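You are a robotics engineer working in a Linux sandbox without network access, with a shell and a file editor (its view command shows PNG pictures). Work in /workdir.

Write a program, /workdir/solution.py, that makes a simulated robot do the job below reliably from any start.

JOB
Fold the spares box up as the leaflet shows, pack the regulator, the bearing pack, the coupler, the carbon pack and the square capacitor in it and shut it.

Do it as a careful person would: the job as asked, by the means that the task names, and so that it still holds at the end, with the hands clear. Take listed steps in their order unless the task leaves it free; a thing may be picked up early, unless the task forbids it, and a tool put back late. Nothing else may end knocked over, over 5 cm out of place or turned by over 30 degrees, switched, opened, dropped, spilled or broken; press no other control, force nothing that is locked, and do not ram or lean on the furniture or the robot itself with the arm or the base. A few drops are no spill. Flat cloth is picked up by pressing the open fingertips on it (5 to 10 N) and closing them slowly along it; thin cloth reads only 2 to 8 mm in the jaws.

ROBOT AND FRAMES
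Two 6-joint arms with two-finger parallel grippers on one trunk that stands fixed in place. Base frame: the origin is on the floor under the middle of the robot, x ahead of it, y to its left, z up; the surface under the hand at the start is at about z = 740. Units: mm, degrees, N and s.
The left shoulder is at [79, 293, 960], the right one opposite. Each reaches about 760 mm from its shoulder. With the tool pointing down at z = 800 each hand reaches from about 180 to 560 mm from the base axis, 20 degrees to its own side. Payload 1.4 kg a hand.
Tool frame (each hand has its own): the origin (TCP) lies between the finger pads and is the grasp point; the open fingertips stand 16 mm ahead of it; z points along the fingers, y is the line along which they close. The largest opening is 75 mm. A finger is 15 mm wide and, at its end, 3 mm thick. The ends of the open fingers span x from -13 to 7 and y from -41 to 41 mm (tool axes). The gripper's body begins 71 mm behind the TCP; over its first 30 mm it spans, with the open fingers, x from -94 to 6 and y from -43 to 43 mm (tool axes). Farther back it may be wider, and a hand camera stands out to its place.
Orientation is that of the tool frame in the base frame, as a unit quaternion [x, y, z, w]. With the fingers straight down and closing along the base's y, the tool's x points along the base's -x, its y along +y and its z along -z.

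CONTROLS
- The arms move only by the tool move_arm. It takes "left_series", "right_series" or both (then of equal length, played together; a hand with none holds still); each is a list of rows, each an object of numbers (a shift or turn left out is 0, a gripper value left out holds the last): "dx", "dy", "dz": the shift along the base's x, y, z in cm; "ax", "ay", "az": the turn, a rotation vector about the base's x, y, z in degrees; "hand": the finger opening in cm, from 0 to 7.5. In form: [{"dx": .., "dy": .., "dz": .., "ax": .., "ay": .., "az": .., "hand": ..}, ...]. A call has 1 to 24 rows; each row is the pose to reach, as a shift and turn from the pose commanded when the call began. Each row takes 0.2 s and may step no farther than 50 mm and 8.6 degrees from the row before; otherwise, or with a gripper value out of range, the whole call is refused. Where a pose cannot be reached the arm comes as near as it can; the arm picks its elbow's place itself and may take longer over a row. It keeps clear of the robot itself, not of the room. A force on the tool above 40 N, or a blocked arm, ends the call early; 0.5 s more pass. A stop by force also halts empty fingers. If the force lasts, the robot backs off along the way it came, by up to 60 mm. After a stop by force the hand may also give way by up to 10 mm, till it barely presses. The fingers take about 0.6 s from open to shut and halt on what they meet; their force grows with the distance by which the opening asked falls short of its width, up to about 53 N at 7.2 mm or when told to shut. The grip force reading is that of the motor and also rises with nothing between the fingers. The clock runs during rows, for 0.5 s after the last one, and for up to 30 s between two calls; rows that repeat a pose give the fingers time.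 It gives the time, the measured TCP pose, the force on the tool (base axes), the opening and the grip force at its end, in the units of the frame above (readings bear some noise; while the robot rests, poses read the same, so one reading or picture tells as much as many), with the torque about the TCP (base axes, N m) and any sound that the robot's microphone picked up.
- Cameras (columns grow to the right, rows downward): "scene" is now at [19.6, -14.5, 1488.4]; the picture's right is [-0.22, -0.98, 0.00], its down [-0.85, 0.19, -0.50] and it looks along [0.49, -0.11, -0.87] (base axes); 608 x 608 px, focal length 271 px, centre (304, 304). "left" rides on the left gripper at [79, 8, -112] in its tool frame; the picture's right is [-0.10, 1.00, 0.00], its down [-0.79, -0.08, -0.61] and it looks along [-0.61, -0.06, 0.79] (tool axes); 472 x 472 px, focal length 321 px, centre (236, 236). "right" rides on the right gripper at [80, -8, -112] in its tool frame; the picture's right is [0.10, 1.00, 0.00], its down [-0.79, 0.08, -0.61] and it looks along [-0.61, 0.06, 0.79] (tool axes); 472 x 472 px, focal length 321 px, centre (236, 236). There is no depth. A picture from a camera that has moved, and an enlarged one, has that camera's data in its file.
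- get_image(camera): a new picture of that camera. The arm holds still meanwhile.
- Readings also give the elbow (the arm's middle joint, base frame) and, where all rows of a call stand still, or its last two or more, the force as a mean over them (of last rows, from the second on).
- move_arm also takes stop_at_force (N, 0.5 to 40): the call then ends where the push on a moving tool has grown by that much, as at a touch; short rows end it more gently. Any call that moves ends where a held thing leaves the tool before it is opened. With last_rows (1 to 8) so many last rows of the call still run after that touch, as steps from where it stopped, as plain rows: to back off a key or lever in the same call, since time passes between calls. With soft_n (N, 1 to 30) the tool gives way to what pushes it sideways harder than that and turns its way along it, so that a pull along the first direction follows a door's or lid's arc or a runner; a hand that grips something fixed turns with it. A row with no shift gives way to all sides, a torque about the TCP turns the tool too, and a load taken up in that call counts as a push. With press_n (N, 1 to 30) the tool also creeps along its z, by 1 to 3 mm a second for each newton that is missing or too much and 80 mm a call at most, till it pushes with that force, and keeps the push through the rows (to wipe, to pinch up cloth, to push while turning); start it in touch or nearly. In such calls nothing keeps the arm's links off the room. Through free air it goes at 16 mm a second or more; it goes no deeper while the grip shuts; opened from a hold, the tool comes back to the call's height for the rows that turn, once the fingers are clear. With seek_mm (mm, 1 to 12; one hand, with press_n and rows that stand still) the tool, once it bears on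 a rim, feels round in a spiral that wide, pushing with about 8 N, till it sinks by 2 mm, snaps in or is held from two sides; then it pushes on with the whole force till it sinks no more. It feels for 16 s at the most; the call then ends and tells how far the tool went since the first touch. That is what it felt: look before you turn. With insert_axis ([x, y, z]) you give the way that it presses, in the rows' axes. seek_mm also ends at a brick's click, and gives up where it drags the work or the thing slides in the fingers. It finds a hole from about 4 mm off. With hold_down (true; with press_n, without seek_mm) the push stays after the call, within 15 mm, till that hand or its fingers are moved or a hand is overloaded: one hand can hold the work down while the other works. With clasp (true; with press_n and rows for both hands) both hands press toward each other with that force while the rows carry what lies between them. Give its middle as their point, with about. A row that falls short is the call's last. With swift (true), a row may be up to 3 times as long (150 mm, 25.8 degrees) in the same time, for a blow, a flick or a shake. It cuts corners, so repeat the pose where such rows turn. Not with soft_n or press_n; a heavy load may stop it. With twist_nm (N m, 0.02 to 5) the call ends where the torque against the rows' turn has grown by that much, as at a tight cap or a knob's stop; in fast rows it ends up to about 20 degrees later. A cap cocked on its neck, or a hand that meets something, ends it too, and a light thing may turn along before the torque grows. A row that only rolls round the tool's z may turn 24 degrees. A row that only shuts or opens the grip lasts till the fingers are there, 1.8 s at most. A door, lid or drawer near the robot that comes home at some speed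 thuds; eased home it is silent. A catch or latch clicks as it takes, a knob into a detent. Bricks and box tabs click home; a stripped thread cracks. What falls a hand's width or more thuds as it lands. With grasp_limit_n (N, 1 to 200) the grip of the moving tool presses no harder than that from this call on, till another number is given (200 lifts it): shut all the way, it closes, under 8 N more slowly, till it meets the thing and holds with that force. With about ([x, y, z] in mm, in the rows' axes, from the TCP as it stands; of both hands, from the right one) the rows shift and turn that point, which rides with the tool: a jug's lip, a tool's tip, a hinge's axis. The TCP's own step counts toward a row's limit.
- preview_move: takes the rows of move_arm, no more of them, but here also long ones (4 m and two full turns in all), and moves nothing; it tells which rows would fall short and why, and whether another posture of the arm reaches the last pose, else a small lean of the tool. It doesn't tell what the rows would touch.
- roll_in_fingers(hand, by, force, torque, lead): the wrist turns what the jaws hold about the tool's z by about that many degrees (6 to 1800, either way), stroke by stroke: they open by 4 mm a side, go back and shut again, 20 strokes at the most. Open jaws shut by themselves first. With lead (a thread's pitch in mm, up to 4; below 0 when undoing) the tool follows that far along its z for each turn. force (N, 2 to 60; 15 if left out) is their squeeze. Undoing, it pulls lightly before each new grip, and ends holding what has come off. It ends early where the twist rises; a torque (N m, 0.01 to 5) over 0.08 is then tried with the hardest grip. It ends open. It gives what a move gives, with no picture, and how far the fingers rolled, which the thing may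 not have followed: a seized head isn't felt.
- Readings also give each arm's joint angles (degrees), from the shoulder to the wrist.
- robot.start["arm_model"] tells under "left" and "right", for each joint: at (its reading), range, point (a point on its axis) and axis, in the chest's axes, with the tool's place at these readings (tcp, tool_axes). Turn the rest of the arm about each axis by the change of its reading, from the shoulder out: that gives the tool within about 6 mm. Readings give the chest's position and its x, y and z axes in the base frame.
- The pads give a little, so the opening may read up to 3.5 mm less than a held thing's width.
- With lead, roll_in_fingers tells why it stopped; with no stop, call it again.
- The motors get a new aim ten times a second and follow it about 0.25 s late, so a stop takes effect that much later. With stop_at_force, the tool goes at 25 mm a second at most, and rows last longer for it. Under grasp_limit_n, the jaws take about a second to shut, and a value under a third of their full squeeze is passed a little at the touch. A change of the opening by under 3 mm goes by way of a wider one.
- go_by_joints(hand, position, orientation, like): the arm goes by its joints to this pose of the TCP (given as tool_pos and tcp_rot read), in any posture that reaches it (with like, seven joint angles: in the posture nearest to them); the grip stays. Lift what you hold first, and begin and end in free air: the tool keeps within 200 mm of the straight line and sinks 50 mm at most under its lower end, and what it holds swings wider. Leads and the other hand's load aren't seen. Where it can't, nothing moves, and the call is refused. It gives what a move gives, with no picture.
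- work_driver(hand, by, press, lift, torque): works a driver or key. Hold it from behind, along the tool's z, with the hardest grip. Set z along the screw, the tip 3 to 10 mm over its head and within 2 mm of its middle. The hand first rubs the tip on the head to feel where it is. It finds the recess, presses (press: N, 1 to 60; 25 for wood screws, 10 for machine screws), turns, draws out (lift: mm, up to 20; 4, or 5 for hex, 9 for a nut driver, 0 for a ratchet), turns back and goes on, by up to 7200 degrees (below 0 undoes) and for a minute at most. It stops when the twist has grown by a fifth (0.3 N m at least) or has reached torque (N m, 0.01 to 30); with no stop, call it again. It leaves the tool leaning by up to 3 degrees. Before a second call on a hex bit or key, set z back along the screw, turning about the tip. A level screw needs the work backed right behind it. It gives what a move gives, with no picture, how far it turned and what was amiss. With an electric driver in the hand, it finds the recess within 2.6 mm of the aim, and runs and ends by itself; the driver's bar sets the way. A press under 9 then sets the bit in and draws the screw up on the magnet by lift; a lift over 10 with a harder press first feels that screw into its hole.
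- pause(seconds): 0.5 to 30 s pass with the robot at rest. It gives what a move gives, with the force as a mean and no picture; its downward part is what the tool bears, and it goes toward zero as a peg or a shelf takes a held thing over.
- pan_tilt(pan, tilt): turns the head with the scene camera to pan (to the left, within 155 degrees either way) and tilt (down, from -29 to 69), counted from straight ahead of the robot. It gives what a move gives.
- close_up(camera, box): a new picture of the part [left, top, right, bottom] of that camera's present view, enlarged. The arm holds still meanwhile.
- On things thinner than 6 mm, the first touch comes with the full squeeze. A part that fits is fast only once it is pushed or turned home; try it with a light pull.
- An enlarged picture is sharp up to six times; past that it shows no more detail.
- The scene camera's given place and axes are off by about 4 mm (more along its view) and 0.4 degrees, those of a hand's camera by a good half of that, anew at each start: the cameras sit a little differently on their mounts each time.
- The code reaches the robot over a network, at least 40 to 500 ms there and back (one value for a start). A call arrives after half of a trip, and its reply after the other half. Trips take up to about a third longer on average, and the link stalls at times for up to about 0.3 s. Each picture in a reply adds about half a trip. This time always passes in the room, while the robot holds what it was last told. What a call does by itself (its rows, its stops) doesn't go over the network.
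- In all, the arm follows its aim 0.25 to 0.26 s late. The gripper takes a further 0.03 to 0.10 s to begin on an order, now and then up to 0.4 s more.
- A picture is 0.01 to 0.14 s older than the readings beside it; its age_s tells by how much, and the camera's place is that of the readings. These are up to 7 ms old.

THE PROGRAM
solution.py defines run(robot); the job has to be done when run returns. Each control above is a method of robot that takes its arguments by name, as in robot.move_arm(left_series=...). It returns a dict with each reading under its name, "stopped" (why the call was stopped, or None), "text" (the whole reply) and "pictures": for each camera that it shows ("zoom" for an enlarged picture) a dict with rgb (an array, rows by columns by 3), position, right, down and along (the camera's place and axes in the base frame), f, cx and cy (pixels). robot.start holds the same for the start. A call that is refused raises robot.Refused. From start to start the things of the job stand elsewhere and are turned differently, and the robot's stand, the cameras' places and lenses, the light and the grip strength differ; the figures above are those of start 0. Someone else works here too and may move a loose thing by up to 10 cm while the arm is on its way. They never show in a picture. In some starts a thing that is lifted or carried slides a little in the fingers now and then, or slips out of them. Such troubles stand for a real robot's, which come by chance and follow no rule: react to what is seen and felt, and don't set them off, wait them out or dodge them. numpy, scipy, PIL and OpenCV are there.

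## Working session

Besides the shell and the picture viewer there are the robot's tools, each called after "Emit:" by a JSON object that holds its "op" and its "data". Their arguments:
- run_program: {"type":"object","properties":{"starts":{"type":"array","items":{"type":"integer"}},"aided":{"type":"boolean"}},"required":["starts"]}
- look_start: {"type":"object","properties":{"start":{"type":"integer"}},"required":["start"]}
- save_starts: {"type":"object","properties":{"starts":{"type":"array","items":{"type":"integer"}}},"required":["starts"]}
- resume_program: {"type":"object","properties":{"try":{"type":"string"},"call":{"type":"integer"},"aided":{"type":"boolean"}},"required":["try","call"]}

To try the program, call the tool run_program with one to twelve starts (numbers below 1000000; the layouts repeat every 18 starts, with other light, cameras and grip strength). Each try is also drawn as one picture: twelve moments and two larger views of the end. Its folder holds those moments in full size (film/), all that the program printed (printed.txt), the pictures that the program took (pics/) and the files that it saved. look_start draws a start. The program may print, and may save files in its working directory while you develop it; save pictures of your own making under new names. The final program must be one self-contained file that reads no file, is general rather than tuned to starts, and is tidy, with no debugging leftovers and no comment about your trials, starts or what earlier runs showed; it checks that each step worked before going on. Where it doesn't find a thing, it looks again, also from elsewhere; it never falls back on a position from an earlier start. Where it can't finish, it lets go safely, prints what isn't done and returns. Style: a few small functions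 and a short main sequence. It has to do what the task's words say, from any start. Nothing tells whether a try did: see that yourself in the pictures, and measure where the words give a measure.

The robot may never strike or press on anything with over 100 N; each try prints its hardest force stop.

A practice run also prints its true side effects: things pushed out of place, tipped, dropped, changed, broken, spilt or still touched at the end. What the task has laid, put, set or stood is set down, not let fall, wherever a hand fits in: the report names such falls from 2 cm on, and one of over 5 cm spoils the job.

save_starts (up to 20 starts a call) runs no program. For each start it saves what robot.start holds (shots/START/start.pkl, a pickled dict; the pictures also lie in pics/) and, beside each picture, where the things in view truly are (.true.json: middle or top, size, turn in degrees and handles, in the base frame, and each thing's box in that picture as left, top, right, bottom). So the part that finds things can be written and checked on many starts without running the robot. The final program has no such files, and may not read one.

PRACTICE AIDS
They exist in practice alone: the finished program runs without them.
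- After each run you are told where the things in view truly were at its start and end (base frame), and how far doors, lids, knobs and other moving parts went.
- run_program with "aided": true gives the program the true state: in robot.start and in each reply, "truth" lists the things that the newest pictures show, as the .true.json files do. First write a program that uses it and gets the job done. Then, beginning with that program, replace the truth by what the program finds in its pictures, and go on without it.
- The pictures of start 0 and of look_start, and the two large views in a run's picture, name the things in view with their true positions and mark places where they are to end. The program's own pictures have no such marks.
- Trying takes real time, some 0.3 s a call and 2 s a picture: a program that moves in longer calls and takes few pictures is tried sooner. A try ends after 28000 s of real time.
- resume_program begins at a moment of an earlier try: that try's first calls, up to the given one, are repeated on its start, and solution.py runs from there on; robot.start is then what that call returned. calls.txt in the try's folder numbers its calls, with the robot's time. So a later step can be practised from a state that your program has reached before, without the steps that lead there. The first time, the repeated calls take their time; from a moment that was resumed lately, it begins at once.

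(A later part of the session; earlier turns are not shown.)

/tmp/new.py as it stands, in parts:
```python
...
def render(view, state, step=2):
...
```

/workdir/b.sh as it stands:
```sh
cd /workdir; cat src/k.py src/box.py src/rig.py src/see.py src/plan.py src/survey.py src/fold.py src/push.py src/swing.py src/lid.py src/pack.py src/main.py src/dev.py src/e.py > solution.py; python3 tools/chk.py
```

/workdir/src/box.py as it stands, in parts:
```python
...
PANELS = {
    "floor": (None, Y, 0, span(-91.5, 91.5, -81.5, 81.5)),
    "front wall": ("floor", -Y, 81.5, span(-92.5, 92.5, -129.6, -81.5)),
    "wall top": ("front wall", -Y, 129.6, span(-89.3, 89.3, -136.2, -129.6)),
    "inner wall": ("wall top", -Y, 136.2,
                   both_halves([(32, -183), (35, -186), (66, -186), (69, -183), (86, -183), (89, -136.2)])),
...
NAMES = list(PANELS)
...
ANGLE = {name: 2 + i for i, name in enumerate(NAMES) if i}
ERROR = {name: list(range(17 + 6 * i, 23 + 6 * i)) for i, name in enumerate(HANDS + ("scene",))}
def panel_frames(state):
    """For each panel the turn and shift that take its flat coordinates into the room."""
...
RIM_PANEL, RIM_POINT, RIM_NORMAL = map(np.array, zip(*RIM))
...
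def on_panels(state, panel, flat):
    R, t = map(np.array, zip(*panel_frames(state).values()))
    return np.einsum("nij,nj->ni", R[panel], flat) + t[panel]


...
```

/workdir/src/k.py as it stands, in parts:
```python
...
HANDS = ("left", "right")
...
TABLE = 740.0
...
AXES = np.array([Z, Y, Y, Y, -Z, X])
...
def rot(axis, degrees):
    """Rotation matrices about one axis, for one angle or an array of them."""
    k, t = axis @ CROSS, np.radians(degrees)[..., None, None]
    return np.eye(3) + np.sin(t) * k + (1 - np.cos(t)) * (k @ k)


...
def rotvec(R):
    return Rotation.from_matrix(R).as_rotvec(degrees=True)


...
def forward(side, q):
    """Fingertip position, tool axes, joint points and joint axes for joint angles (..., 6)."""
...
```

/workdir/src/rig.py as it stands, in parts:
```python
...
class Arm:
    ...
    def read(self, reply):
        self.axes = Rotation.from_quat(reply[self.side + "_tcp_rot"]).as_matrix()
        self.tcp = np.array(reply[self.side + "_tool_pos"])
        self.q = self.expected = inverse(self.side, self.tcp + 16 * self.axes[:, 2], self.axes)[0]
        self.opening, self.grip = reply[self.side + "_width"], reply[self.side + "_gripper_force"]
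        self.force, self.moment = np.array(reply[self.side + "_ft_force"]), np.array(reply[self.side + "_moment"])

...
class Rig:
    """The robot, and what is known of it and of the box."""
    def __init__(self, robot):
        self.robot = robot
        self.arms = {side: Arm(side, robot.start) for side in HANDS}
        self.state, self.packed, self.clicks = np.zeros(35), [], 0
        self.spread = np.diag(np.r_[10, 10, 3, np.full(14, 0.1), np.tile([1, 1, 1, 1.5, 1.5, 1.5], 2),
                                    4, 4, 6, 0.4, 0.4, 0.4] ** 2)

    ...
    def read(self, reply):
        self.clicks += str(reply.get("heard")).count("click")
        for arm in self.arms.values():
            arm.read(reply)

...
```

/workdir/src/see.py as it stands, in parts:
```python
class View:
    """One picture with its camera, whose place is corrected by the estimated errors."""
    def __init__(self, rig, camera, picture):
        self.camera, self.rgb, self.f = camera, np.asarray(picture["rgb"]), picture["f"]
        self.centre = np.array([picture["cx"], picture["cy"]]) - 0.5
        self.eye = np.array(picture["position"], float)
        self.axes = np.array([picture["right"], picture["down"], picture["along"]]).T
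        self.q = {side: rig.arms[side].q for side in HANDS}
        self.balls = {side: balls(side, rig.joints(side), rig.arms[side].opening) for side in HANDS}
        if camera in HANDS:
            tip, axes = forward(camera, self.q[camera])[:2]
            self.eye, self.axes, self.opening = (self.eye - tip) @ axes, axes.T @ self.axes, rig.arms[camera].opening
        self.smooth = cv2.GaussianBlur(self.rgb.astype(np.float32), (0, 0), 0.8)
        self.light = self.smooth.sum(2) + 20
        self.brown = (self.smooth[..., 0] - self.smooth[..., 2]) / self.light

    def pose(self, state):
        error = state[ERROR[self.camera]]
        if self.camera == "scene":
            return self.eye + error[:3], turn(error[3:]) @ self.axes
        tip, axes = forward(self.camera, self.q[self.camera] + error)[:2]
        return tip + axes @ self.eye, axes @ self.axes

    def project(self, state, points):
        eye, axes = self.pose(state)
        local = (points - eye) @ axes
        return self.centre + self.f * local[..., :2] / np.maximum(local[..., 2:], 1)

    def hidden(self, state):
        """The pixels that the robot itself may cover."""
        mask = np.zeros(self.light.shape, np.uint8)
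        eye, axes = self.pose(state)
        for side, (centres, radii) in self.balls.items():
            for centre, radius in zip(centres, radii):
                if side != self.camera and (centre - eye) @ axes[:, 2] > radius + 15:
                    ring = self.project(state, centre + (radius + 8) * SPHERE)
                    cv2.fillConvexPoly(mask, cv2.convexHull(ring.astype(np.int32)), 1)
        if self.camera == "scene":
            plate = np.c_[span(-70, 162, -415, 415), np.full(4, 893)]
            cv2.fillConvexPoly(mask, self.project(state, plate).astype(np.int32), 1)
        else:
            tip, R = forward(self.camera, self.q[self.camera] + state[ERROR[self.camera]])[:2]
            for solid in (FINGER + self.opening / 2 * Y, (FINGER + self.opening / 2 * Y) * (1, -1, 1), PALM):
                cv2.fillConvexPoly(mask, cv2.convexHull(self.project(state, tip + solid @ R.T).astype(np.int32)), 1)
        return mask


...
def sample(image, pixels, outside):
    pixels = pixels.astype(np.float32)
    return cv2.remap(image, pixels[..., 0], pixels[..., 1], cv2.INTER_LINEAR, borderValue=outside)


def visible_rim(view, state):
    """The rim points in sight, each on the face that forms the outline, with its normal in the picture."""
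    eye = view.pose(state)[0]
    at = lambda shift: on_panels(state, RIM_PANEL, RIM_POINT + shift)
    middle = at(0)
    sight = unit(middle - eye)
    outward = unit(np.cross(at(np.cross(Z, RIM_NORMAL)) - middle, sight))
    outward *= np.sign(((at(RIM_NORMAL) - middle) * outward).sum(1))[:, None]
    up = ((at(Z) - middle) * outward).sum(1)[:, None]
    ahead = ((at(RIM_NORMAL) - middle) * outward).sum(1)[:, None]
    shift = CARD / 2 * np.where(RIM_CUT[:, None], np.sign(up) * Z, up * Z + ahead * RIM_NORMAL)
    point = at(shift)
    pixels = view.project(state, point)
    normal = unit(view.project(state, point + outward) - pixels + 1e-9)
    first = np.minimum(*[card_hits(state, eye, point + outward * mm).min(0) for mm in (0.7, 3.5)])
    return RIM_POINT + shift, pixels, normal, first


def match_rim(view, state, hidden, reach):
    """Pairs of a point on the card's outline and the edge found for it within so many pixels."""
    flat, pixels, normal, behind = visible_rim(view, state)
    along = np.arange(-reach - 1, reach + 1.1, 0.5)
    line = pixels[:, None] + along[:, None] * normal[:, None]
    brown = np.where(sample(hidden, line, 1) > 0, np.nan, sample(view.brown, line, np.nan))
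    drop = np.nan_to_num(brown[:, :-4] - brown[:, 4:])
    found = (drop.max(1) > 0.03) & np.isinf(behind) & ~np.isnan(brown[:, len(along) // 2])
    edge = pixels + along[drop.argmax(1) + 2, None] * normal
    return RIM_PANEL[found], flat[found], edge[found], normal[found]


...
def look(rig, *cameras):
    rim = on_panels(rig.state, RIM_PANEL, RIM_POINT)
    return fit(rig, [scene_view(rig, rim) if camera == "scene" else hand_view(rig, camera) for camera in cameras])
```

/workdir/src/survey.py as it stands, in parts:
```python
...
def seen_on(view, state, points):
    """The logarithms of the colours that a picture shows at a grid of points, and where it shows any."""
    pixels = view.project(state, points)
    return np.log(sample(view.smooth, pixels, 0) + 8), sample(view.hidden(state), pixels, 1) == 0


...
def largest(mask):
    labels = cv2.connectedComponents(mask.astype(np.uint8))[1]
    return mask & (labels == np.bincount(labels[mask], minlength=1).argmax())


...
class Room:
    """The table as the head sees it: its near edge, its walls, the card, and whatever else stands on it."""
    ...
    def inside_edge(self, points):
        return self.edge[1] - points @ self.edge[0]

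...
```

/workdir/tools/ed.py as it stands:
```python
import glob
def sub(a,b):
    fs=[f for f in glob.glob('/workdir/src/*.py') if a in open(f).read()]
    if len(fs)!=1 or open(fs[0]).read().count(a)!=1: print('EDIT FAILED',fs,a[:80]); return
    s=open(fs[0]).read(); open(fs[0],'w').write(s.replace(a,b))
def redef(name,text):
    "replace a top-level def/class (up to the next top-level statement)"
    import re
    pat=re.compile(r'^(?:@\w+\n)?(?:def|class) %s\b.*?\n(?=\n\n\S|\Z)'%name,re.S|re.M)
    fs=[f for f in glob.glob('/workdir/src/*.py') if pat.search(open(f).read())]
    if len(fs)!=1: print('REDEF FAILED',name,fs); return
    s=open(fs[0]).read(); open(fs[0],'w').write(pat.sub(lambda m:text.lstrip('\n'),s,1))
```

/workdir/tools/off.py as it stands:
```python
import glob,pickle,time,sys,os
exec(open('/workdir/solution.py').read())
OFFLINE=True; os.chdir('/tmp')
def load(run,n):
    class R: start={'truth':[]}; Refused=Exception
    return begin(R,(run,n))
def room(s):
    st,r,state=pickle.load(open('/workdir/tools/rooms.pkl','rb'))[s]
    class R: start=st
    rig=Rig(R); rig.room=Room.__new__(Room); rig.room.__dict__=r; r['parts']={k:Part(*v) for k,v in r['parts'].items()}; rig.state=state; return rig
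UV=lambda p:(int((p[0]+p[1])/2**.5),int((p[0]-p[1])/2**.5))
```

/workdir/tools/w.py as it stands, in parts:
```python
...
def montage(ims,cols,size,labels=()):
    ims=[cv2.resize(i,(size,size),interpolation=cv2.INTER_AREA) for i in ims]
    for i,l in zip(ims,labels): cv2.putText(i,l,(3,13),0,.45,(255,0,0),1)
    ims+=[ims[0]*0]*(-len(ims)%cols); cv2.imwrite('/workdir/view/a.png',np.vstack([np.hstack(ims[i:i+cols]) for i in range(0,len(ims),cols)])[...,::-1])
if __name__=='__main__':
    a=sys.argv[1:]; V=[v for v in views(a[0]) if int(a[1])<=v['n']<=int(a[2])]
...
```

```bash
cd /workdir; cat > /tmp/e.py <<'E'
exec(open('/workdir/tools/ed.py').read())
sub('''        self.light = self.smooth.sum(2) + 20
        self.brown = (self.smooth[..., 0] - self.smooth[..., 2]) / self.light
''','''        self.covered = self.hidden(rig.state)
        light = self.smooth.sum(2) + 20
        yellow = self.smooth @ np.float32([10, 10, -20]) / light
        self.card = np.clip(yellow - np.median((yellow - np.sign(yellow - 0.9))[self.covered == 0]), -1, 1)
        self.weigh_up(rig, np.dstack([np.log(light) / 0.12, self.card / 0.8])[::2, ::2])

    def weigh_up(self, rig, shades):
        """For every other pixel: its sight line, and how much it speaks for card there and for an edge below and beside it."""
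        spots = (np.dstack(np.indices(shades.shape[:2])[::-1]) * 2 - self.centre) / self.f
        self.rays = np.dstack([spots, np.ones(shades.shape[:2])]).astype(np.float32)
        eye, axes = self.pose(rig.state)
        sight, clear = self.rays @ axes.T, self.covered[::2, ::2] == 0
        on_table = rig.room.inside_edge(eye + sight * (TABLE - eye[2]) / sight[..., 2:]) > 0 if rig.room else 1
        self.worth = np.minimum(self.card[::2, ::2], on_table) * clear
        steps = [np.linalg.norm(shades - np.roll(shades, 1, axis), axis=2) for axis in (0, 1)]
        self.edges = [(cv2.GaussianBlur(np.minimum(step, 1.5), (0, 0), 1) - 0.3) * clear for step in steps]
''')
sub("mask = np.zeros(self.light.shape, np.uint8)","mask = np.zeros(self.rgb.shape[:2], np.uint8)")
sub("sample(view.hidden(state), pixels, 1) == 0","sample(view.covered, pixels, 1) == 0")
sub("self.state, self.packed, self.clicks = np.zeros(35), [], 0","self.state, self.room, self.packed, self.clicks = np.zeros(35), None, [], 0")
sub('''def visible_rim(view, state):''','''def render(view, state):
    """Which panel every other pixel should show (-1 for none), and how unlike any two panels should look."""
    eye, axes = view.pose(state)
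    shape, rays = view.worth.shape, view.rays.reshape(-1, 3)
    nearest, shown, faces = np.zeros(len(rays), np.float32), np.full(len(rays), -1, np.int8), []
    for i, (R, t) in enumerate(panel_frames(state).values()):
        R, t = axes.T @ R, (t - eye) @ axes
        corners = PANELS[NAMES[i]][3] @ R.T[:2] + t
        pixels = view.centre + view.f * corners[:, :2] / np.maximum(corners[:, 2:], 5)
        inside = np.flatnonzero(cv2.fillPoly(np.zeros(shape, np.uint8), [np.int32(pixels * 4)], 1, shift=3).view(bool))
        nearness = rays.take(inside, 0) @ np.float32(R[:, 2] / (t @ R[:, 2]))
        first = nearness > nearest[inside]
        nearest[inside[first]], shown[inside[first]] = nearness[first], i
        faces.append(R[:, 2] * np.sign(t @ R[:, 2]))
    return shown.reshape(shape), np.minimum(1, cdist(*[faces + [0 * Z]] * 2))


def agreement(view, state):
    """How well a picture shows card and edges where the state has them."""
    shown, unlike = render(view, state)
    score = 0.1 * view.worth[shown >= 0].sum()
    for axis, edges in enumerate(view.edges):
        beside = np.roll(shown, 1, axis)
        border = np.flatnonzero(shown != beside)
        score += unlike[shown.flat[border], beside.flat[border]] @ edges.flat[border]
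    return score / 10


def visible_rim(view, state):''')
redef('match_rim','''
def match_rim(view, state, reach):
    """Pairs of a point on the card's outline and the edge found for it within so many pixels."""
    flat, pixels, normal, behind = visible_rim(view, state)
    along = np.arange(-reach - 1, reach + 1.1, 0.5)
    line = pixels[:, None] + along[:, None] * normal[:, None]
    card = np.where(sample(view.covered, line, 1) > 0, np.nan, sample(view.card, line, np.nan))
    drop = np.nan_to_num(card[:, :-4] - card[:, 4:])
    found = (drop.max(1) > 0.5) & np.isinf(behind) & ~np.isnan(card[:, len(along) // 2])
    edge = pixels + along[drop.argmax(1) + 2, None] * normal
    return RIM_PANEL[found], flat[found], edge[found], normal[found]
''')
redef('fit','''
def fit(rig, views, state, reaches=(10, 6, 4, 3)):
    """Update the state, beginning at a guess, so that the card's outline lies on the edges in the pictures."""
    prior, weight = rig.state, np.linalg.inv(rig.spread)
    for reach in reaches:
        matches = [match_rim(view, state, reach) for view in views]
        miss = lambda s: np.concatenate([((view.project(s, on_panels(s, panel, flat)) - edge) * normal).sum(1)
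                                         for view, (panel, flat, edge, normal) in zip(views, matches)])
        base = miss(state)
        slope = np.array([(miss(state + 0.01 * e) - base) / 0.01 for e in np.eye(len(state))]).T
        change = np.zeros(len(state))
        for scale in np.geomspace(reach, max(0.7, reach / 8), 6):
            trust = slope.T / (1 + ((base + slope @ change) / scale) ** 2) / max(3, reach) ** 2
            change = np.linalg.solve(trust @ slope + weight, weight @ (prior - state) - trust @ base)
        state = state + change
    rig.state, rig.spread = state, np.linalg.inv(trust @ slope + weight)
    return np.sum(np.abs(base + slope @ change) < 1.5)
''')
E
python3 /tmp/e.py; sh b.sh
cat > tools/cal.py <<'E'
exec(open('/workdir/tools/off.py').read())
sys.path.insert(0,'/workdir/tools'); from w import montage
class A: pass
def logs(run): return {d['n']:d for d in map(json.loads,open(f'/workdir/runs/{run}/log.jsonl'))}
def views(run):
    f=open(f'/workdir/runs/{run}/views.pkl','rb'); out=[]; L=logs(run)
    try:
        while 1: out.append(pickle.load(f))
    except EOFError: pass
    rm=Room.__new__(Room)
    try: rm.__dict__=pickle.load(open(f'/workdir/runs/{run}/room.pkl','rb'))[1]
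    except FileNotFoundError: rm.__dict__=pickle.load(open(sorted(glob.glob('/workdir/runs/*_%s/room.pkl'%run.split('_')[1]))[-1],'rb'))[1]
    T={}; K={}
    for n in sorted(L): T.update({t['name']:t for t in L[n].get('truth',[])}); K[n]=dict(T)
    for v in out:
        v['room']=rm; n=v['n']; v['log']=L[n]; v['T']=K[n].copy()
        if v['tag']=='review':
            for k in ((n+2,n+1) if v['camera']=='scene' else (n+4,n+3,n+2,n+1)):
                v['T'].update({t['name']:t for t in L.get(k,{}).get('truth',[])})
        v['T'].update(v['truth'])
    return out
def rig_of(v):
    r=Rig.__new__(Rig); r.robot=None; r.state=v['state'].copy(); r.spread=v['spread'].copy(); r.arms={}; r.room=v['room']
    for h,(q,o) in v['arms'].items(): a=r.arms[h]=A(); a.q=q; a.opening=o
    return r
def view_of(v,r=None): return View(r or rig_of(v),v['camera'],dict(v['pic'],rgb=cv2.imdecode(v['pic']['rgb'],1)))
def truth_of(v,s):
    s=s.copy(); T=v['T']
    if 'spares box' in T: b=T['spares box']; s[:3]=*b['centre'][:2],s[2]+(b['yaw']-s[2]+180)%360-180
    for n,i in ANGLE.items():
        if 'spares box '+n in T: s[i]=T['spares box '+n]['now']
    return s
def overlay(V,*states):
    im=V.rgb.copy()
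    for s,c in zip(states,[(255,0,0),(0,255,0),(0,0,255)]):
        _,px,_,first=visible_rim(V,s)
        for p in px[first>.98]: cv2.circle(im,tuple(np.clip(p,-99,999).round().astype(int)),1,c,-1)
    return im
E
cat > tools/err.py <<'E'
exec(open('/workdir/tools/cal.py').read())
for run in sys.argv[1:]:
    out=[]
    for v in views(run):
        c=v['camera']
        if c=='scene' or 'spares box' not in v['truth'] or v['truth']['spares box']['tilt']: continue
        r=rig_of(v); V=view_of(v,r); s=truth_of(v,r.state); E=ERROR[c]; s[E]=0; r.state=s.copy()
        r.spread=np.diag(np.r_[.4,.4,.3,np.full(14,1.),np.full(18,2.)]**2); I=np.eye(35)
        for st,n in ((2,4),(1,2),(.5,2)):
            for i in (E[3:] if st==2 else E):
                s=max((s+k*st*I[i] for k in range(-n,n+1)),key=lambda s:agreement(V,s)-(s[E]**2).sum()/8)
        W0=np.linalg.inv(r.spread); k=fit(r,[V],s,(20,14,10,7,5,3,3))
        W=np.linalg.inv(r.spread[np.ix_(E,E)])
        out.append(dict(n=v['n'],c=c,q=v['arms'][c][0],e=r.state[E],W=W,k=k,a=agreement(V,r.state),way=np.array(v['log']['arms'][c]['way']),state=r.state,tag=v['tag']))
    pickle.dump(out,open(f'/tmp/err_{run}.pkl','wb'))
E
export OMP_NUM_THREADS=1; time (python3 tools/err.py 079_start2 079_start1 & python3 tools/err.py 079_start12 079_start5; wait)
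python3 - <<'E'
import pickle,numpy as np
np.set_printoptions(precision=1,suppress=True,linewidth=200)
for d in [d for d in pickle.load(open('/tmp/err_079_start5.pkl','rb')) if d['c']=='left']: print(d['n'],d['k'],round(d['a']),d['q'].round().astype(int),d['way'].round().astype(int),d['e'],round(d['e'][1:4].sum(),1))
E
```

```text
23 169 53 [-64 -10  15  45   0   0] [-1  1 -1 -1 -1  1] [ 0.8  0.7  1.4  2.9 -0.1  1.9] 5.0
25 83 293 [-63  58 -39  55  -2  56] [ 1  1 -1  1 -1  1] [ 1.6  0.7  1.6  2.  -0.2  2.2] 4.3
28 102 260 [-54  58 -38  54   0 -55] [ 1  0  1 -1  1 -1] [ 1.5  0.7  0.7  2.6 -0.5  3.3] 4.0
53 0 -2 [-35  34  -2  56 -13 -87] [-1  1 -1  0 -1 -1] [0. 0. 0. 0. 0. 0.] 0.0
55 6 5 [-37  38  -9  60 -13 -92] [-1  1 -1  1 -1 -1] [ 1.   0.6  1.   0.7 -0.7  0.1] 2.4
63 21 18 [-21  54 -35  64   9  54] [ 1 -1 -1  1  1  1] [-0.3  0.6  1.1  1.2  0.5  0. ] 3.0
66 3 -3 [-33  40  -7  27  -8 -13] [-1  1 -1 -1 -1 -1] [-0.2  0.   0.1  0.1  0.1  0.1] 0.1
72 2 -1 [-33  41  -9  28  -8 -13] [-1  1 -1 -1 -1 -1] [-0.2  0.1  0.1  0.1  0.1  0. ] 0.2
74 3 4 [-36  47 -19  32 -11 -18] [-1  1 -1  1 -1 -1] [-0.1 -0.  -0.  -0.   0.1  0.1] -0.1
76 4 5 [-35  47 -18  33 -11 -19] [ 0 -1  1  1 -1 -1] [-0.4  0.   0.1  0.1  0.2  0.1] 0.2
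78 3 5 [-35  46 -19  33 -11 -18] [ 1 -1 -1 -1  0  1] [-0.4  0.1  0.1  0.1  0.2  0.1] 0.3
85 0 0 [-25  57 -36  38   2   5] [ 1 -1  1  1  1  1] [0. 0. 0. 0. 0. 0.] 0.0
291 84 139 [ -34   31   24   18   27 -100] [-1  1 -1 -1  1 -1] [ 1.3  0.7  0.6  0.9 -1.4  2.3] 2.2
296 125 243 [-55  52 -21  36  26 -26] [-1 -1 -1  1 -1 -1] [2.1 1.  0.8 2.5 0.1 3.8] 4.3
311 96 234 [-41  51 -19  46  24 -69] [ 0 -1 -1  1  0  0] [2.2 1.2 0.7 1.2 0.7 2.5] 3.1
334 73 194 [-46  33  15  11   4 -77] [ 1 -1 -1  1  0  1] [ 1.5  2.1 -0.2  1.6 -0.5  3. ] 3.5
367 92 228 [-51  26  16  31   1  -2] [ 1 -1 -1  1 -1  1] [ 1.5  0.3  0.7  2.6 -0.4  1.9] 3.5
373 130 215 [-45  50 -25  64   2   0] [-1  1 -1  1  1  1] [2.4 0.2 1.2 1.2 1.2 2.2] 2.7
378 67 214 [-45  51 -26  63   0   1] [ 1 -1 -1  1 -1  1] [ 1.4  0.1  0.8  1.5 -0.2  1.6] 2.4
382 115 202 [-44  53 -33  66   1   2] [-1  1 -1  1  1  1] [2.3 0.4 0.9 1.4 1.3 2.1] 2.7
387 64 211 [-45  55 -33  66   0   2] [ 1 -1 -1  1 -1  1] [ 1.4  0.   0.9  1.7 -0.1  1.2] 2.6
391 70 202 [-44  52 -29  64   0   4] [-1  1 -1  1  1  1] [ 1.7 -0.3  1.1  1.8 -0.2  1.2] 2.6
396 53 195 [-44  52 -28  64  -1   4] [ 1 -1 -1  1 -1  1] [ 1.5  0.5  1.1  1.2 -0.1  1. ] 2.7
423 88 126 [-10  17  39  16  45 -23] [-1  1  1 -1  1 -1] [ 0.4  0.2 -0.3  1.1 -0.6  0. ] 1.1
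438 96 164 [-16  15  36  15  43 -31] [ 1 -1 -1  1  1  1] [ 0.8  0.8 -0.8  3.  -0.   1.1] 3.0
447 93 123 [-12  17  39  14  44 -25] [-1  1  1 -1  1 -1] [ 0.5 -0.2 -0.1  1.7 -0.9 -0. ] 1.4
465 106 170 [-16  15  36  16  43 -31] [ 1 -1 -1  1  1  1] [ 1.   0.2 -1.   4.5  0.1  1.6] 3.8
481 74 188 [-34  17  29  27   2 -32] [-1  1  1 -1  1 -1] [ 0.5 -0.4  0.7  2.7 -1.3  0.8] 3.0
497 51 177 [-41  26  19  34 -12 -36] [ 1 -1 -1  1  1  1] [ 0.5 -0.3  1.4  1.3 -0.4  1.8] 2.4
real	1m35.789s
user	2m55.767s
sys	0m0.830s
```

```bash
cd /workdir; cat > tools/reg.py <<'E'
exec(open('/workdir/tools/cal.py').read())
np.set_printoptions(precision=2)
D=[]
for f in sorted(glob.glob('/tmp/err_*.pkl')): D+=[dict(d,g=f[9:-4]+d['c']) for d in pickle.load(open(f,'rb')) if d['k']>55]
G=sorted({d['g'] for d in D}); print(len(D))
def torques(q,com=(-30,0,-125)):
    tip,R,P,Ax=forward('left',q); ms=[(1.0,tip+R@com,6),(0.6,P[3],3),(1.0,(P[2]+P[3])/2,3),(1.2,(P[1]+P[2])/2,2)]
    return sum(np.cross(Ax,p-P)[:,2]*-9.81e-3*m*(np.arange(6)<k) for m,p,k in ms)
def jac(q):
    tip,R,P,Ax=forward('left',q); c=tip+R@[80,0,-112]
    return np.r_[(np.radians(np.cross(Ax,c-P))@R).T,(Ax@R).T]
def solve(feat,label,show=False,per=None):
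    rows=[];ys=[];Ws=[]
    nf=feat(D[0]).shape[1]; npr=per(D[0]).shape[1] if per else 0; m=12+npr; N=nf+m*len(G)
    for d in D:
        A=np.zeros((6,N)); A[:,:nf]=feat(d); g=nf+m*G.index(d['g']); A[:,g:g+6]=np.eye(6); A[:,g+6:g+12]=np.linalg.inv(jac(d['q']))
        if per: A[:,g+12:g+m]=per(d)
        W=d['W']-np.eye(6)/4+1e-4*np.eye(6); y=np.linalg.solve(W,d['W']@d['e'])
        rows.append(A); ys.append(y); Ws.append(np.linalg.inv(np.linalg.inv(W)+np.eye(6)*.15**2))
    P=np.diag(1/np.r_[np.full(nf,5.),np.tile([2]*6+[1.5]*3+[.25]*3+[1]*npr,len(G))]**2); w=np.ones(len(D))
    for _ in range(6):
        x=np.linalg.solve(P+sum(k*A.T@W@A for A,W,k in zip(rows,Ws,w)),sum(k*A.T@W@y for A,W,y,k in zip(rows,Ws,ys,w)))
        c=np.array([(y-A@x)@W@(y-A@x) for A,W,y in zip(rows,Ws,ys)]); w=1/(1+c/10)
    print(label,'chi2 q50 %.2f q90 %.2f mean log %.3f'%(np.median(c),np.quantile(c,.9),np.log(1+c/10).mean()*10),x[:nf])
    if show: [print(g,x[nf+m*i:nf+m*i+m]) for i,g in enumerate(G)]
    return c
if __name__=='__main__':
  solve(lambda d:np.zeros((6,1)),'offset')
  solve(lambda d:np.diag(d['way']),'way')
  solve(lambda d:np.diag(torques(d['q'])),'tau')
  solve(lambda d:np.c_[np.diag(d['way']),np.diag(torques(d['q']))],'way tau')
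  solve(lambda d:np.c_[np.diag(d['way']),np.diag(torques(d['q'])),np.diag(np.tanh(torques(d['q'])/.1))],'way tau sign',True)
E
OMP_NUM_THREADS=1 python3 tools/reg.py
```

```text
210
offset chi2 q50 3.22 q90 14.38 mean log 4.153 [0.]
way chi2 q50 2.72 q90 12.96 mean log 3.699 [-0.17 -0.13 -0.04 -0.18 -0.06 -0.11]
tau chi2 q50 2.84 q90 13.12 mean log 3.978 [ 0.    0.06 -0.1   0.94 -0.52 -0.46]
way tau chi2 q50 2.61 q90 12.40 mean log 3.547 [-0.17 -0.11 -0.03 -0.15 -0.08 -0.13  0.    0.06 -0.07  0.79 -0.57 -1.32]
way tau sign chi2 q50 2.53 q90 12.04 mean log 3.523 [-0.17 -0.11 -0.03 -0.15 -0.08 -0.12  0.    0.06 -0.09  0.62 -0.92 -3.93  0.   -0.58  0.45  0.09  0.12  0.34]
079_start12left [-0.55 -0.35  0.71 -1.32 -1.71  0.48 -0.65  1.83 -0.58 -0.28 -0.04 -0.1 ]
079_start12right [-0.08 -0.91  1.31 -1.53 -0.58 -1.54  1.73  0.7  -3.43  0.04 -0.13 -0.07]
079_start1left [ 0.93 -2.03  2.74 -2.92  1.83 -0.1   1.06 -2.    0.52  0.18 -0.18  0.12]
079_start1right [-0.1  -0.2   0.26  0.85  1.49  2.05 -0.74  1.33  0.07 -0.09 -0.04 -0.05]
079_start2left [ 0.25  1.14 -1.57  2.07 -1.07  1.51  0.85  0.61 -0.81 -0.08  0.15 -0.01]
079_start2right [-0.9   1.27 -2.94  4.18 -0.36 -3.85  3.59  1.33  4.6   0.04  0.24 -0.14]
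079_start5left [ 2.26  1.7  -1.68  4.32  0.98  2.66 -1.73 -2.01  0.43 -0.07  0.1   0.16]
079_start5right [-0.03 -0.72  1.23 -1.82 -0.88 -0.96  1.4   1.28  0.71 -0.07  0.01 -0.09]
```

```bash
cd /workdir; cat > /tmp/a.py <<'E'
__name__='x'; exec(open('/workdir/tools/reg.py').read())
f=lambda d:np.c_[np.diag(d['way']),np.diag(torques(d['q']))[:,3]]
solve(f,'base')
solve(f,'per way',True,per=lambda d:.3*np.diag(d['way']))
solve(f,'per tau',per=lambda d:np.diag(torques(d['q'])*[0,.2,.3,1,1,1]))
solve(f,'tool',per=lambda d:np.linalg.inv(jac(d['q']))*[8,8,8,2,2,2])
solve(f,'gain',True,per=lambda d:np.diag(d['q']/50))
for g in G:
    E=[d for d in D if d['g']==g]; e=np.array([forward('left',d['q']+d['e'])[0]-forward('left',d['q'])[0] for d in E]); r=np.array([rotvec(forward('left',d['q']+d['e'])[1]@forward('left',d['q'])[1].T) for d in E])
    print(g,len(E),e.mean(0).round(1),e.std(0).round(1),r.mean(0).round(1),r.std(0).round(1))
E
OMP_NUM_THREADS=1 python3 /tmp/a.py
```

```text
210
base chi2 q50 2.80 q90 13.79 mean log 3.666 [-0.17 -0.12 -0.04 -0.14 -0.06 -0.11  0.49]
per way chi2 q50 2.48 q90 14.38 mean log 3.395 [-0.16 -0.1  -0.02 -0.12 -0.03 -0.1   0.59]
079_start12left [-0.54 -0.26  0.72 -1.26 -1.63  0.47 -0.6   1.68 -0.06 -0.16 -0.06 -0.09 -0.03  0.04 -0.05  0.27 -0.15  0.29]
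079_start12right [-0.14 -0.81  1.41 -1.94 -0.74 -1.61  1.78  0.8  -4.3   0.07 -0.19 -0.07 -0.15  0.17 -0.35  0.42 -0.24  0.07]
079_start1left [ 1.08 -1.73  2.48 -2.87  2.15 -0.06  0.97 -1.94  0.23  0.1  -0.19  0.12  0.42  0.29  0.32  0.78  0.43  0.52]
079_start1right [-0.11  0.16 -0.2   1.16  1.41  1.97 -0.39  0.92 -0.22 -0.05 -0.06 -0.02 -0.01  0.09  0.54  0.16 -0.22 -0.03]
079_start2left [ 0.27  1.13 -1.47  1.92 -0.99  1.53  0.97  0.53 -0.99 -0.07  0.24 -0.01 -0.02 -0.21 -0.07  0.03 -0.38 -0.33]
079_start2right [-0.93  1.39 -2.84  4.06 -0.46 -3.89  3.64  1.02  3.85  0.03  0.2  -0.12 -0.23 -0.27  0.31 -0.17  0.62 -0.54]
079_start5left [ 2.36  1.78 -1.71  4.31  1.15  2.79 -1.36 -1.97  0.63  0.01  0.07  0.16 -0.09 -0.22 -0.66 -1.17  0.27 -0.41]
079_start5right [-0.04 -0.73  1.38 -2.04 -0.95 -0.96  1.27  1.08  0.24 -0.04 -0.08 -0.08  0.1   0.1  -0.02 -0.32 -0.34  0.43]
per tau chi2 q50 2.19 q90 9.20 mean log 3.138 [-0.17 -0.11 -0.04 -0.15 -0.08 -0.11  0.88]
tool chi2 q50 2.71 q90 11.82 mean log 3.510 [-0.18 -0.12 -0.06 -0.17 -0.06 -0.11  0.45]
gain chi2 q50 1.70 q90 6.92 mean log 2.410 [-0.18 -0.11 -0.05 -0.15 -0.08 -0.13  0.85]
079_start12left [-0.17 -0.79  0.85 -1.08 -1.66  0.44 -0.83  1.63  1.05 -0.26  0.04 -0.09  0.48  0.19 -0.39 -0.23  0.08  0.02]
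079_start12right [-0.13 -1.72  1.45 -1.68 -0.61 -1.6   1.33  0.36 -2.62  0.05 -0.04 -0.05  0.27  0.84  0.08  0.17  0.22  0.13]
079_start1left [ 1.13 -3.04  2.73 -3.2   1.87 -0.3   1.21 -0.66  0.62  0.13 -0.06  0.03  0.9   1.38 -0.08  0.21  0.04  0.11]
079_start1right [-0.2  -0.09 -0.13  0.66  1.47  2.02 -0.54  1.34 -0.04 -0.09 -0.05 -0.05  0.08  0.12 -0.24  0.26 -0.04 -0.01]
079_start2left [-0.12  1.22 -1.73  2.17 -1.06  1.51  1.25  0.35 -1.19 -0.08  0.11  0.   -0.5   0.15  0.02 -0.12  0.01 -0.09]
079_start2right [-0.28  2.51 -3.17  3.81 -0.33 -3.78  3.58  0.65 -0.14 -0.01 -0.14 -0.1  -1.4  -0.31  0.16 -0.11  0.75  0.12]
079_start5left [ 1.73  2.44 -2.34  5.88  0.89  2.63 -0.63 -2.02 -0.39  0.13 -0.08  0.16 -0.65 -0.34 -0.62 -1.42  0.23 -0.24]
079_start5right [-0.25 -1.15  1.42 -2.04 -0.9  -1.01  0.95  1.49  0.92 -0.06 -0.08 -0.11  0.47  0.53 -0.05  0.18 -0.12  0.21]
079_start12left 32 [ 2.1  1.1 -4. ] [1.1 1.9 2.8] [ 1.1 -1.3 -0.4] [0.4 0.4 0.3]
079_start12right 31 [-0.3  1.8  3. ] [2.6 2.3 1.9] [-0.2 -0.8  1.3] [0.6 0.4 0.4]
079_start1left 9 [ 1.5 -2.2  0.8] [2.7 2.3 4.7] [-1.4 -0.5  1.1] [0.7 0.5 0.9]
079_start1right 3 [ 3.1 -8.1 -2.2] [2.6 2.2 1. ] [-1.   0.4 -2.4] [0.4 0.3 0.1]
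079_start2left 41 [ 0.7  6.8 -5. ] [2.9 3.1 2.7] [ 1.7  0.2 -0.7] [0.5 0.4 0.6]
079_start2right 47 [-2.2 -4.5 -2.2] [4.1 7.  5.1] [-1.2  0.3  2.4] [1.2 0.8 0.7]
079_start5left 18 [ 0.5 16.3 -7.8] [4.  6.3 6.5] [ 2.2  1.5 -0.2] [1.3 0.7 0.6]
079_start5right 29 [-0.3  3.7  0.7] [1.5 1.6 1.8] [ 0.7 -0.3  0.8] [0.4 0.4 0.3]
```

```bash
cd /workdir; cat > /tmp/a.py <<'E'
__name__='x'; exec(open('/workdir/tools/reg.py').read())
f=lambda d:np.c_[np.diag(d['way']),np.diag(torques(d['q']))[:,3]]
def rigid(q,k):
    "6 columns: shift and turn of link k (0 = base)"
    tip,R,P,Ax=forward('left',q); c=tip+R@[80,0,-112]; L=np.eye(3)
    for i in range(k): L=L@rot(AXES[i],q[i])
    p=P[k]
    M=np.c_[np.r_[R.T@L,np.zeros((3,3))],np.r_[(np.radians(np.cross(L.T,c-p))@R).T,R.T@L]]
    return np.linalg.inv(jac(q))@M
for k in range(6):
  solve(f,'shift%d'%k,per=lambda d:rigid(d['q'],k)[:,:3]*10)
  solve(f,'turn%d'%k,per=lambda d:rigid(d['q'],k)[:,3:]*2)
solve(f,'base',True,per=lambda d:rigid(d['q'],0)*[10,10,10,2,2,2])
solve(f,'base+gain',per=lambda d:np.c_[rigid(d['q'],0)*[10,10,10,2,2,2],np.diag(d['q']/50)])
E
OMP_NUM_THREADS=1 python3 /tmp/a.py | cut -c1-140
```

```text
210
shift0 chi2 q50 1.40 q90 4.63 mean log 2.046 [-0.18 -0.11 -0.04 -0.1  -0.06 -0.08  0.53]
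turn0 chi2 q50 2.01 q90 8.37 mean log 2.616 [-0.18 -0.11 -0.01 -0.12 -0.09 -0.11  0.62]
shift1 chi2 q50 1.90 q90 10.37 mean log 3.160 [-0.17 -0.12 -0.04 -0.15 -0.08 -0.1   0.86]
turn1 chi2 q50 2.38 q90 12.87 mean log 3.551 [-0.17 -0.12 -0.04 -0.14 -0.05 -0.1   0.51]
shift2 chi2 q50 2.30 q90 11.46 mean log 3.385 [-0.17 -0.11 -0.05 -0.13 -0.07 -0.1   0.38]
turn2 chi2 q50 2.62 q90 13.62 mean log 3.432 [-0.18 -0.12 -0.04 -0.14 -0.07 -0.12  0.45]
shift3 chi2 q50 2.15 q90 14.51 mean log 3.365 [-0.17 -0.13 -0.03 -0.16 -0.07 -0.1   0.75]
turn3 chi2 q50 2.47 q90 14.05 mean log 3.399 [-0.17 -0.12 -0.04 -0.14 -0.05 -0.09  0.41]
shift4 chi2 q50 2.04 q90 11.66 mean log 3.202 [-0.17 -0.12 -0.05 -0.17 -0.08 -0.1   0.28]
turn4 chi2 q50 2.25 q90 11.96 mean log 3.416 [-0.17 -0.12 -0.05 -0.14 -0.06 -0.1   0.59]
shift5 chi2 q50 2.25 q90 10.81 mean log 3.314 [-0.18 -0.13 -0.06 -0.16 -0.07 -0.1   0.45]
turn5 chi2 q50 2.50 q90 13.99 mean log 3.616 [-0.17 -0.12 -0.04 -0.14 -0.06 -0.11  0.48]
base chi2 q50 1.06 q90 3.00 mean log 1.581 [-0.18 -0.1  -0.01 -0.1  -0.09 -0.08  0.52]
079_start12left [-0.21  0.84 -0.07 -1.11 -1.24  0.41 -0.49  1.91 -0.09 -0.1  -0.04 -0.11 -0.32  0.01  0.21  0.15 -0.36 -0.1 ]
079_start12right [-0.03  0.37  0.63 -1.83 -0.76 -1.53  1.41  0.39 -2.13  0.04 -0.02 -0.05 -0.44 -0.04  0.25 -0.11 -0.34 -0.02]
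079_start1left [ 0.25  0.58  0.11 -2.91  2.25 -0.43  1.09 -0.52  0.72  0.1  -0.05  0.02 -1.17  0.57  0.06  0.09 -0.55  0.13]
079_start1right [-0.13  0.1  -0.06  0.69  1.23  2.02 -0.42  1.19 -0.09 -0.07 -0.05 -0.04 -0.19 -0.02  0.31 -0.23 -0.03 -0.06]
079_start2left [-0.08  1.1  -0.21  1.4  -0.79  1.07  1.86  0.41 -1.85 -0.09  0.03 -0.01  0.59 -0.08  0.13  0.08 -0.31 -0.04]
079_start2right [-0.09  0.83  0.71  2.13 -0.57 -3.11  2.78  0.15 -0.85  0.04  0.05 -0.06  1.16  0.02 -0.11 -0.02 -0.58 -0.04]
079_start5left [ 0.37  1.23  0.28  3.99  1.81  0.94  0.13 -1.59 -1.26 -0.05 -0.22  0.11  1.51  0.19 -0.12  0.31 -0.81  0.19]
079_start5right [-0.22  0.34 -0.1  -1.4  -1.04 -1.36  0.93  0.88  0.67 -0.22 -0.04 -0.07 -0.73  0.11 -0.22 -0.11 -0.34 -0.11]
base+gain chi2 q50 0.94 q90 2.80 mean log 1.453 [-0.18 -0.11 -0.   -0.12 -0.09 -0.1   0.6 ]
```

```bash
cd /workdir; cat > /tmp/a.py <<'E'
__name__='x'; exec(open('/workdir/tools/reg.py').read())
def rigid(q,k):
    tip,R,P,Ax=forward('left',q); c=tip+R@[80,0,-112]; L=np.eye(3)
    for i in range(k): L=L@rot(AXES[i],q[i])
    p=P[k]
    M=np.c_[np.r_[R.T@L,np.zeros((3,3))],np.r_[(np.radians(np.cross(L.T,c-p))@R).T,R.T@L]]
    return np.linalg.inv(jac(q))@M
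per=lambda d:rigid(d['q'],0)[:,:3]*10
solve(lambda d:np.c_[np.diag(d['way']),np.diag(torques(d['q']))[:,1:5]],'tau',per=per)
solve(lambda d:np.c_[np.diag(d['way']),np.diag(torques(d['q']))[:,1:5],np.eye(6)[:,1:4],rigid(d['q'],0)[:,[0,2]]],'tau+const',True,per=per)
solve(lambda d:np.c_[np.diag(d['way']),np.diag(torques(d['q']))[:,1:5],rigid(d['q'],0)[:,4]],'tau+tilt',per=per)
solve(lambda d:np.c_[np.diag(d['way']),np.diag(torques(d['q']))[:,1:5],np.diag(np.tanh(torques(d['q'])/.2))[:,1:]],'tau+sign',per=per)
solve(lambda d:np.c_[np.diag(d['way']),np.diag(torques(d['q']))[:,1:5]],'tau, per turn',True,per=lambda d:rigid(d['q'],0)*[10,10,10,1,1,1])
print(np.quantile([torques(d['q']) for d in D],[.05,.5,.95],axis=0))
E
OMP_NUM_THREADS=1 python3 /tmp/a.py | cut -c1-170
```

```text
210
tau chi2 q50 1.31 q90 4.61 mean log 1.883 [-0.18 -0.11 -0.02 -0.11 -0.08 -0.08  0.07  0.18  0.51 -0.05]
tau+const chi2 q50 1.32 q90 4.59 mean log 1.880 [-0.18 -0.11 -0.01 -0.11 -0.08 -0.07  0.08  0.16  0.55 -0.03 -1.13  0.26 -0.09  2.09  0.58]
079_start12left [-0.12  0.16 -0.39 -1.17 -1.62  0.83 -0.93  1.39  0.01 -0.15  0.02 -0.07 -0.51 -0.23  0.1 ]
079_start12right [ 0.12 -0.48  0.46 -1.81 -0.68 -1.41  1.22  0.37 -2.31  0.08 -0.07 -0.04 -0.32 -0.18  0.09]
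079_start1left [ 0.26 -0.65  0.07 -2.93  1.83 -0.7   1.08 -0.61  0.86  0.11 -0.03  0.03 -0.94  0.64 -0.03]
079_start1right [-0.04 -0.07  0.18  0.39  1.53  2.   -0.55  1.21  0.   -0.09 -0.06 -0.04 -0.05  0.17  0.33]
079_start2left [-0.12  0.29 -0.53  1.48 -1.05  1.18  1.31  0.32 -1.88 -0.15  0.08 -0.    0.55 -0.21 -0.16]
079_start2right [-0.28 -0.25  0.75  1.91 -0.57 -3.29  2.98  0.34 -0.57  0.09  0.01 -0.07  1.37  0.07 -0.01]
079_start5left [ 0.94  0.9   0.03  3.46  0.92  1.5  -0.25 -2.32 -0.75 -0.07 -0.2   0.16  1.43  0.08  0.18]
079_start5right [-0.4  -0.07 -0.53 -1.34 -0.8  -1.32  0.87  1.04  0.77 -0.14 -0.05 -0.08 -0.69  0.12 -0.28]
tau+tilt chi2 q50 1.01 q90 3.35 mean log 1.592 [-0.18 -0.1   0.   -0.11 -0.1  -0.08  0.05  0.04  0.7   0.63 -0.96]
tau+sign chi2 q50 1.31 q90 4.41 mean log 1.879 [-0.18 -0.11 -0.01 -0.11 -0.08 -0.08  0.08  0.16  0.42 -0.09 -1.12  0.2   0.06  0.02 -0.11]
tau, per turn chi2 q50 0.98 q90 2.98 mean log 1.525 [-0.18 -0.1   0.   -0.11 -0.09 -0.08  0.05  0.03  0.65  0.57]
079_start12left [-0.25  0.22  0.14 -1.15 -1.13  0.53 -0.56  1.83  0.2  -0.1  -0.   -0.1  -0.28 -0.08  0.17  0.09 -0.86 -0.06]
079_start12right [-0.05 -0.44  0.65 -1.62 -0.81 -1.54  1.4   0.38 -2.04  0.06 -0.01 -0.05 -0.36 -0.04  0.11 -0.2  -0.67 -0.01]
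079_start1left [ 0.37 -0.35  0.25 -2.92  2.21 -0.48  1.33 -0.53  0.81  0.1  -0.02  0.02 -1.03  0.56  0.07  0.25 -0.8   0.09]
079_start1right [-0.09 -0.41  0.36  0.6   1.42  2.02 -0.36  1.21 -0.01 -0.08 -0.04 -0.04  0.01  0.09  0.32 -0.02 -0.14 -0.02]
079_start2left [-0.15  0.23 -0.06  1.44 -0.75  1.06  1.73  0.47 -1.4  -0.12  0.13 -0.01  0.67 -0.1   0.03  0.11 -0.62 -0.04]
079_start2right [-0.18  0.11  0.68  2.3  -0.62 -3.17  2.88  0.23 -0.25  0.05  0.07 -0.06  1.22  0.04 -0.17  0.02 -1.1  -0.05]
079_start5left [ 0.6   0.42  0.48  3.97  1.79  0.98  0.14 -1.57 -0.99 -0.06 -0.16  0.11  1.59  0.13 -0.2   0.48 -1.53  0.15]
079_start5right [-0.35 -0.49 -0.07 -1.31 -0.98 -1.35  1.07  0.9   1.14 -0.2  -0.01 -0.08 -0.63  0.14 -0.21 -0.22 -0.4  -0.09]
[[ 0.    4.47  4.12 -0.28 -0.43 -0.06]
 [ 0.   10.02  4.87  0.02 -0.01  0.  ]
 [ 0.   12.08  5.46  0.7   0.28  0.1 ]]
```

```bash
cd /workdir; cat > /tmp/a.py <<'E'
exec(open('/workdir/tools/cal.py').read())
ims=[]; R={'left':[],'right':[]}
for s in range(18):
    st=pickle.load(open(f'/workdir/shots/{s}/start.pkl','rb'))
    class Rb: start=st
    rig=Rig(Rb)
    for h in HANDS:
        V=View(rig,h,st['pictures'][h]); out=[]
        for y in (-38,38):
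            loc=(np.array([3,y,0])-V.eye)@V.axes; p=V.centre+V.f*loc[:2]/loc[2]
            patch=cv2.getRectSubPix(V.smooth.sum(2),(29,29),tuple(p)); dark=patch<(np.quantile(patch[:8],.7)+np.quantile(patch[-4:],.2))/2
            dark=largest(dark); ij=np.argwhere(dark)[:8].mean(0)-14; out+=[ij[1],ij[0]]
            if s<4: ims.append(cv2.resize(cv2.getRectSubPix(V.rgb,(29,29),tuple(p)),(116,116),interpolation=0))
        R[h].append(out)
for h in R: a=np.array(R[h]); print(h,np.median(a,0)); print(a.T)
montage(ims,8,116)
E
OMP_NUM_THREADS=1 python3 /tmp/a.py | cut -c1-170
```

```text
left [-4.6 -5.4  1.7 -6.1]
[[ -8.8  -4.5  -7.  -10.5  -4.8  -1.  -10.8  -4.8  -1.   -3.   -1.8  -6.2 -11.8  -7.2  -0.8  -0.8  -4.5  -3. ]
 [ -3.2   0.5  -1.5 -14.   -3.6  -5.5  -5.2  -5.6   0.6  -2.5  -5.6  -6.8  -4.6  -5.8  -7.2  -5.6 -14.   -2.5]
 [  2.5   1.4  -0.6  10.4   0.4   5.   -1.1   4.5 -12.4   2.    7.5   0.5  -2.6  -6.9  -1.5   3.5   6.5   3.4]
 [ -4.2   0.1  -2.4  -7.4  -4.9  -7.4  -5.6  -6.5 -13.6  -3.5  -7.2  -7.5  -5.4  -7.2 -14.   -7.5  -0.2  -3.4]]
right [-5.  -3.4  3.6 -1.8]
[[ -7.   -8.5  -4.8  -5.   -6.  -10.8  -5.   -3.6  -4.5  -7.   -2.   -5.   -4.6 -10.8 -10.1  -1.2 -10.5  -3.5]
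 [ -4.5  -9.2   1.4   1.5  -2.5   1.4  -7.4  -8.5  -3.2  -9.5  -3.4  -3.4  -3.9  -5.6  -2.5   0.2  -4.2   1.8]
 [  2.2  -1.5   1.5   6.2   4.5   0.1   3.1   7.1   3.8   4.5  -0.8   0.8   8.8   4.8   4.1   3.5   1.9   7.8]
 [ -3.6  -7.2   1.5   2.4  -1.5   1.   -6.   -1.   -1.8  -8.5  -2.6  -1.8  -4.2  -4.2  -1.    0.5  -6.4   2.8]]
```

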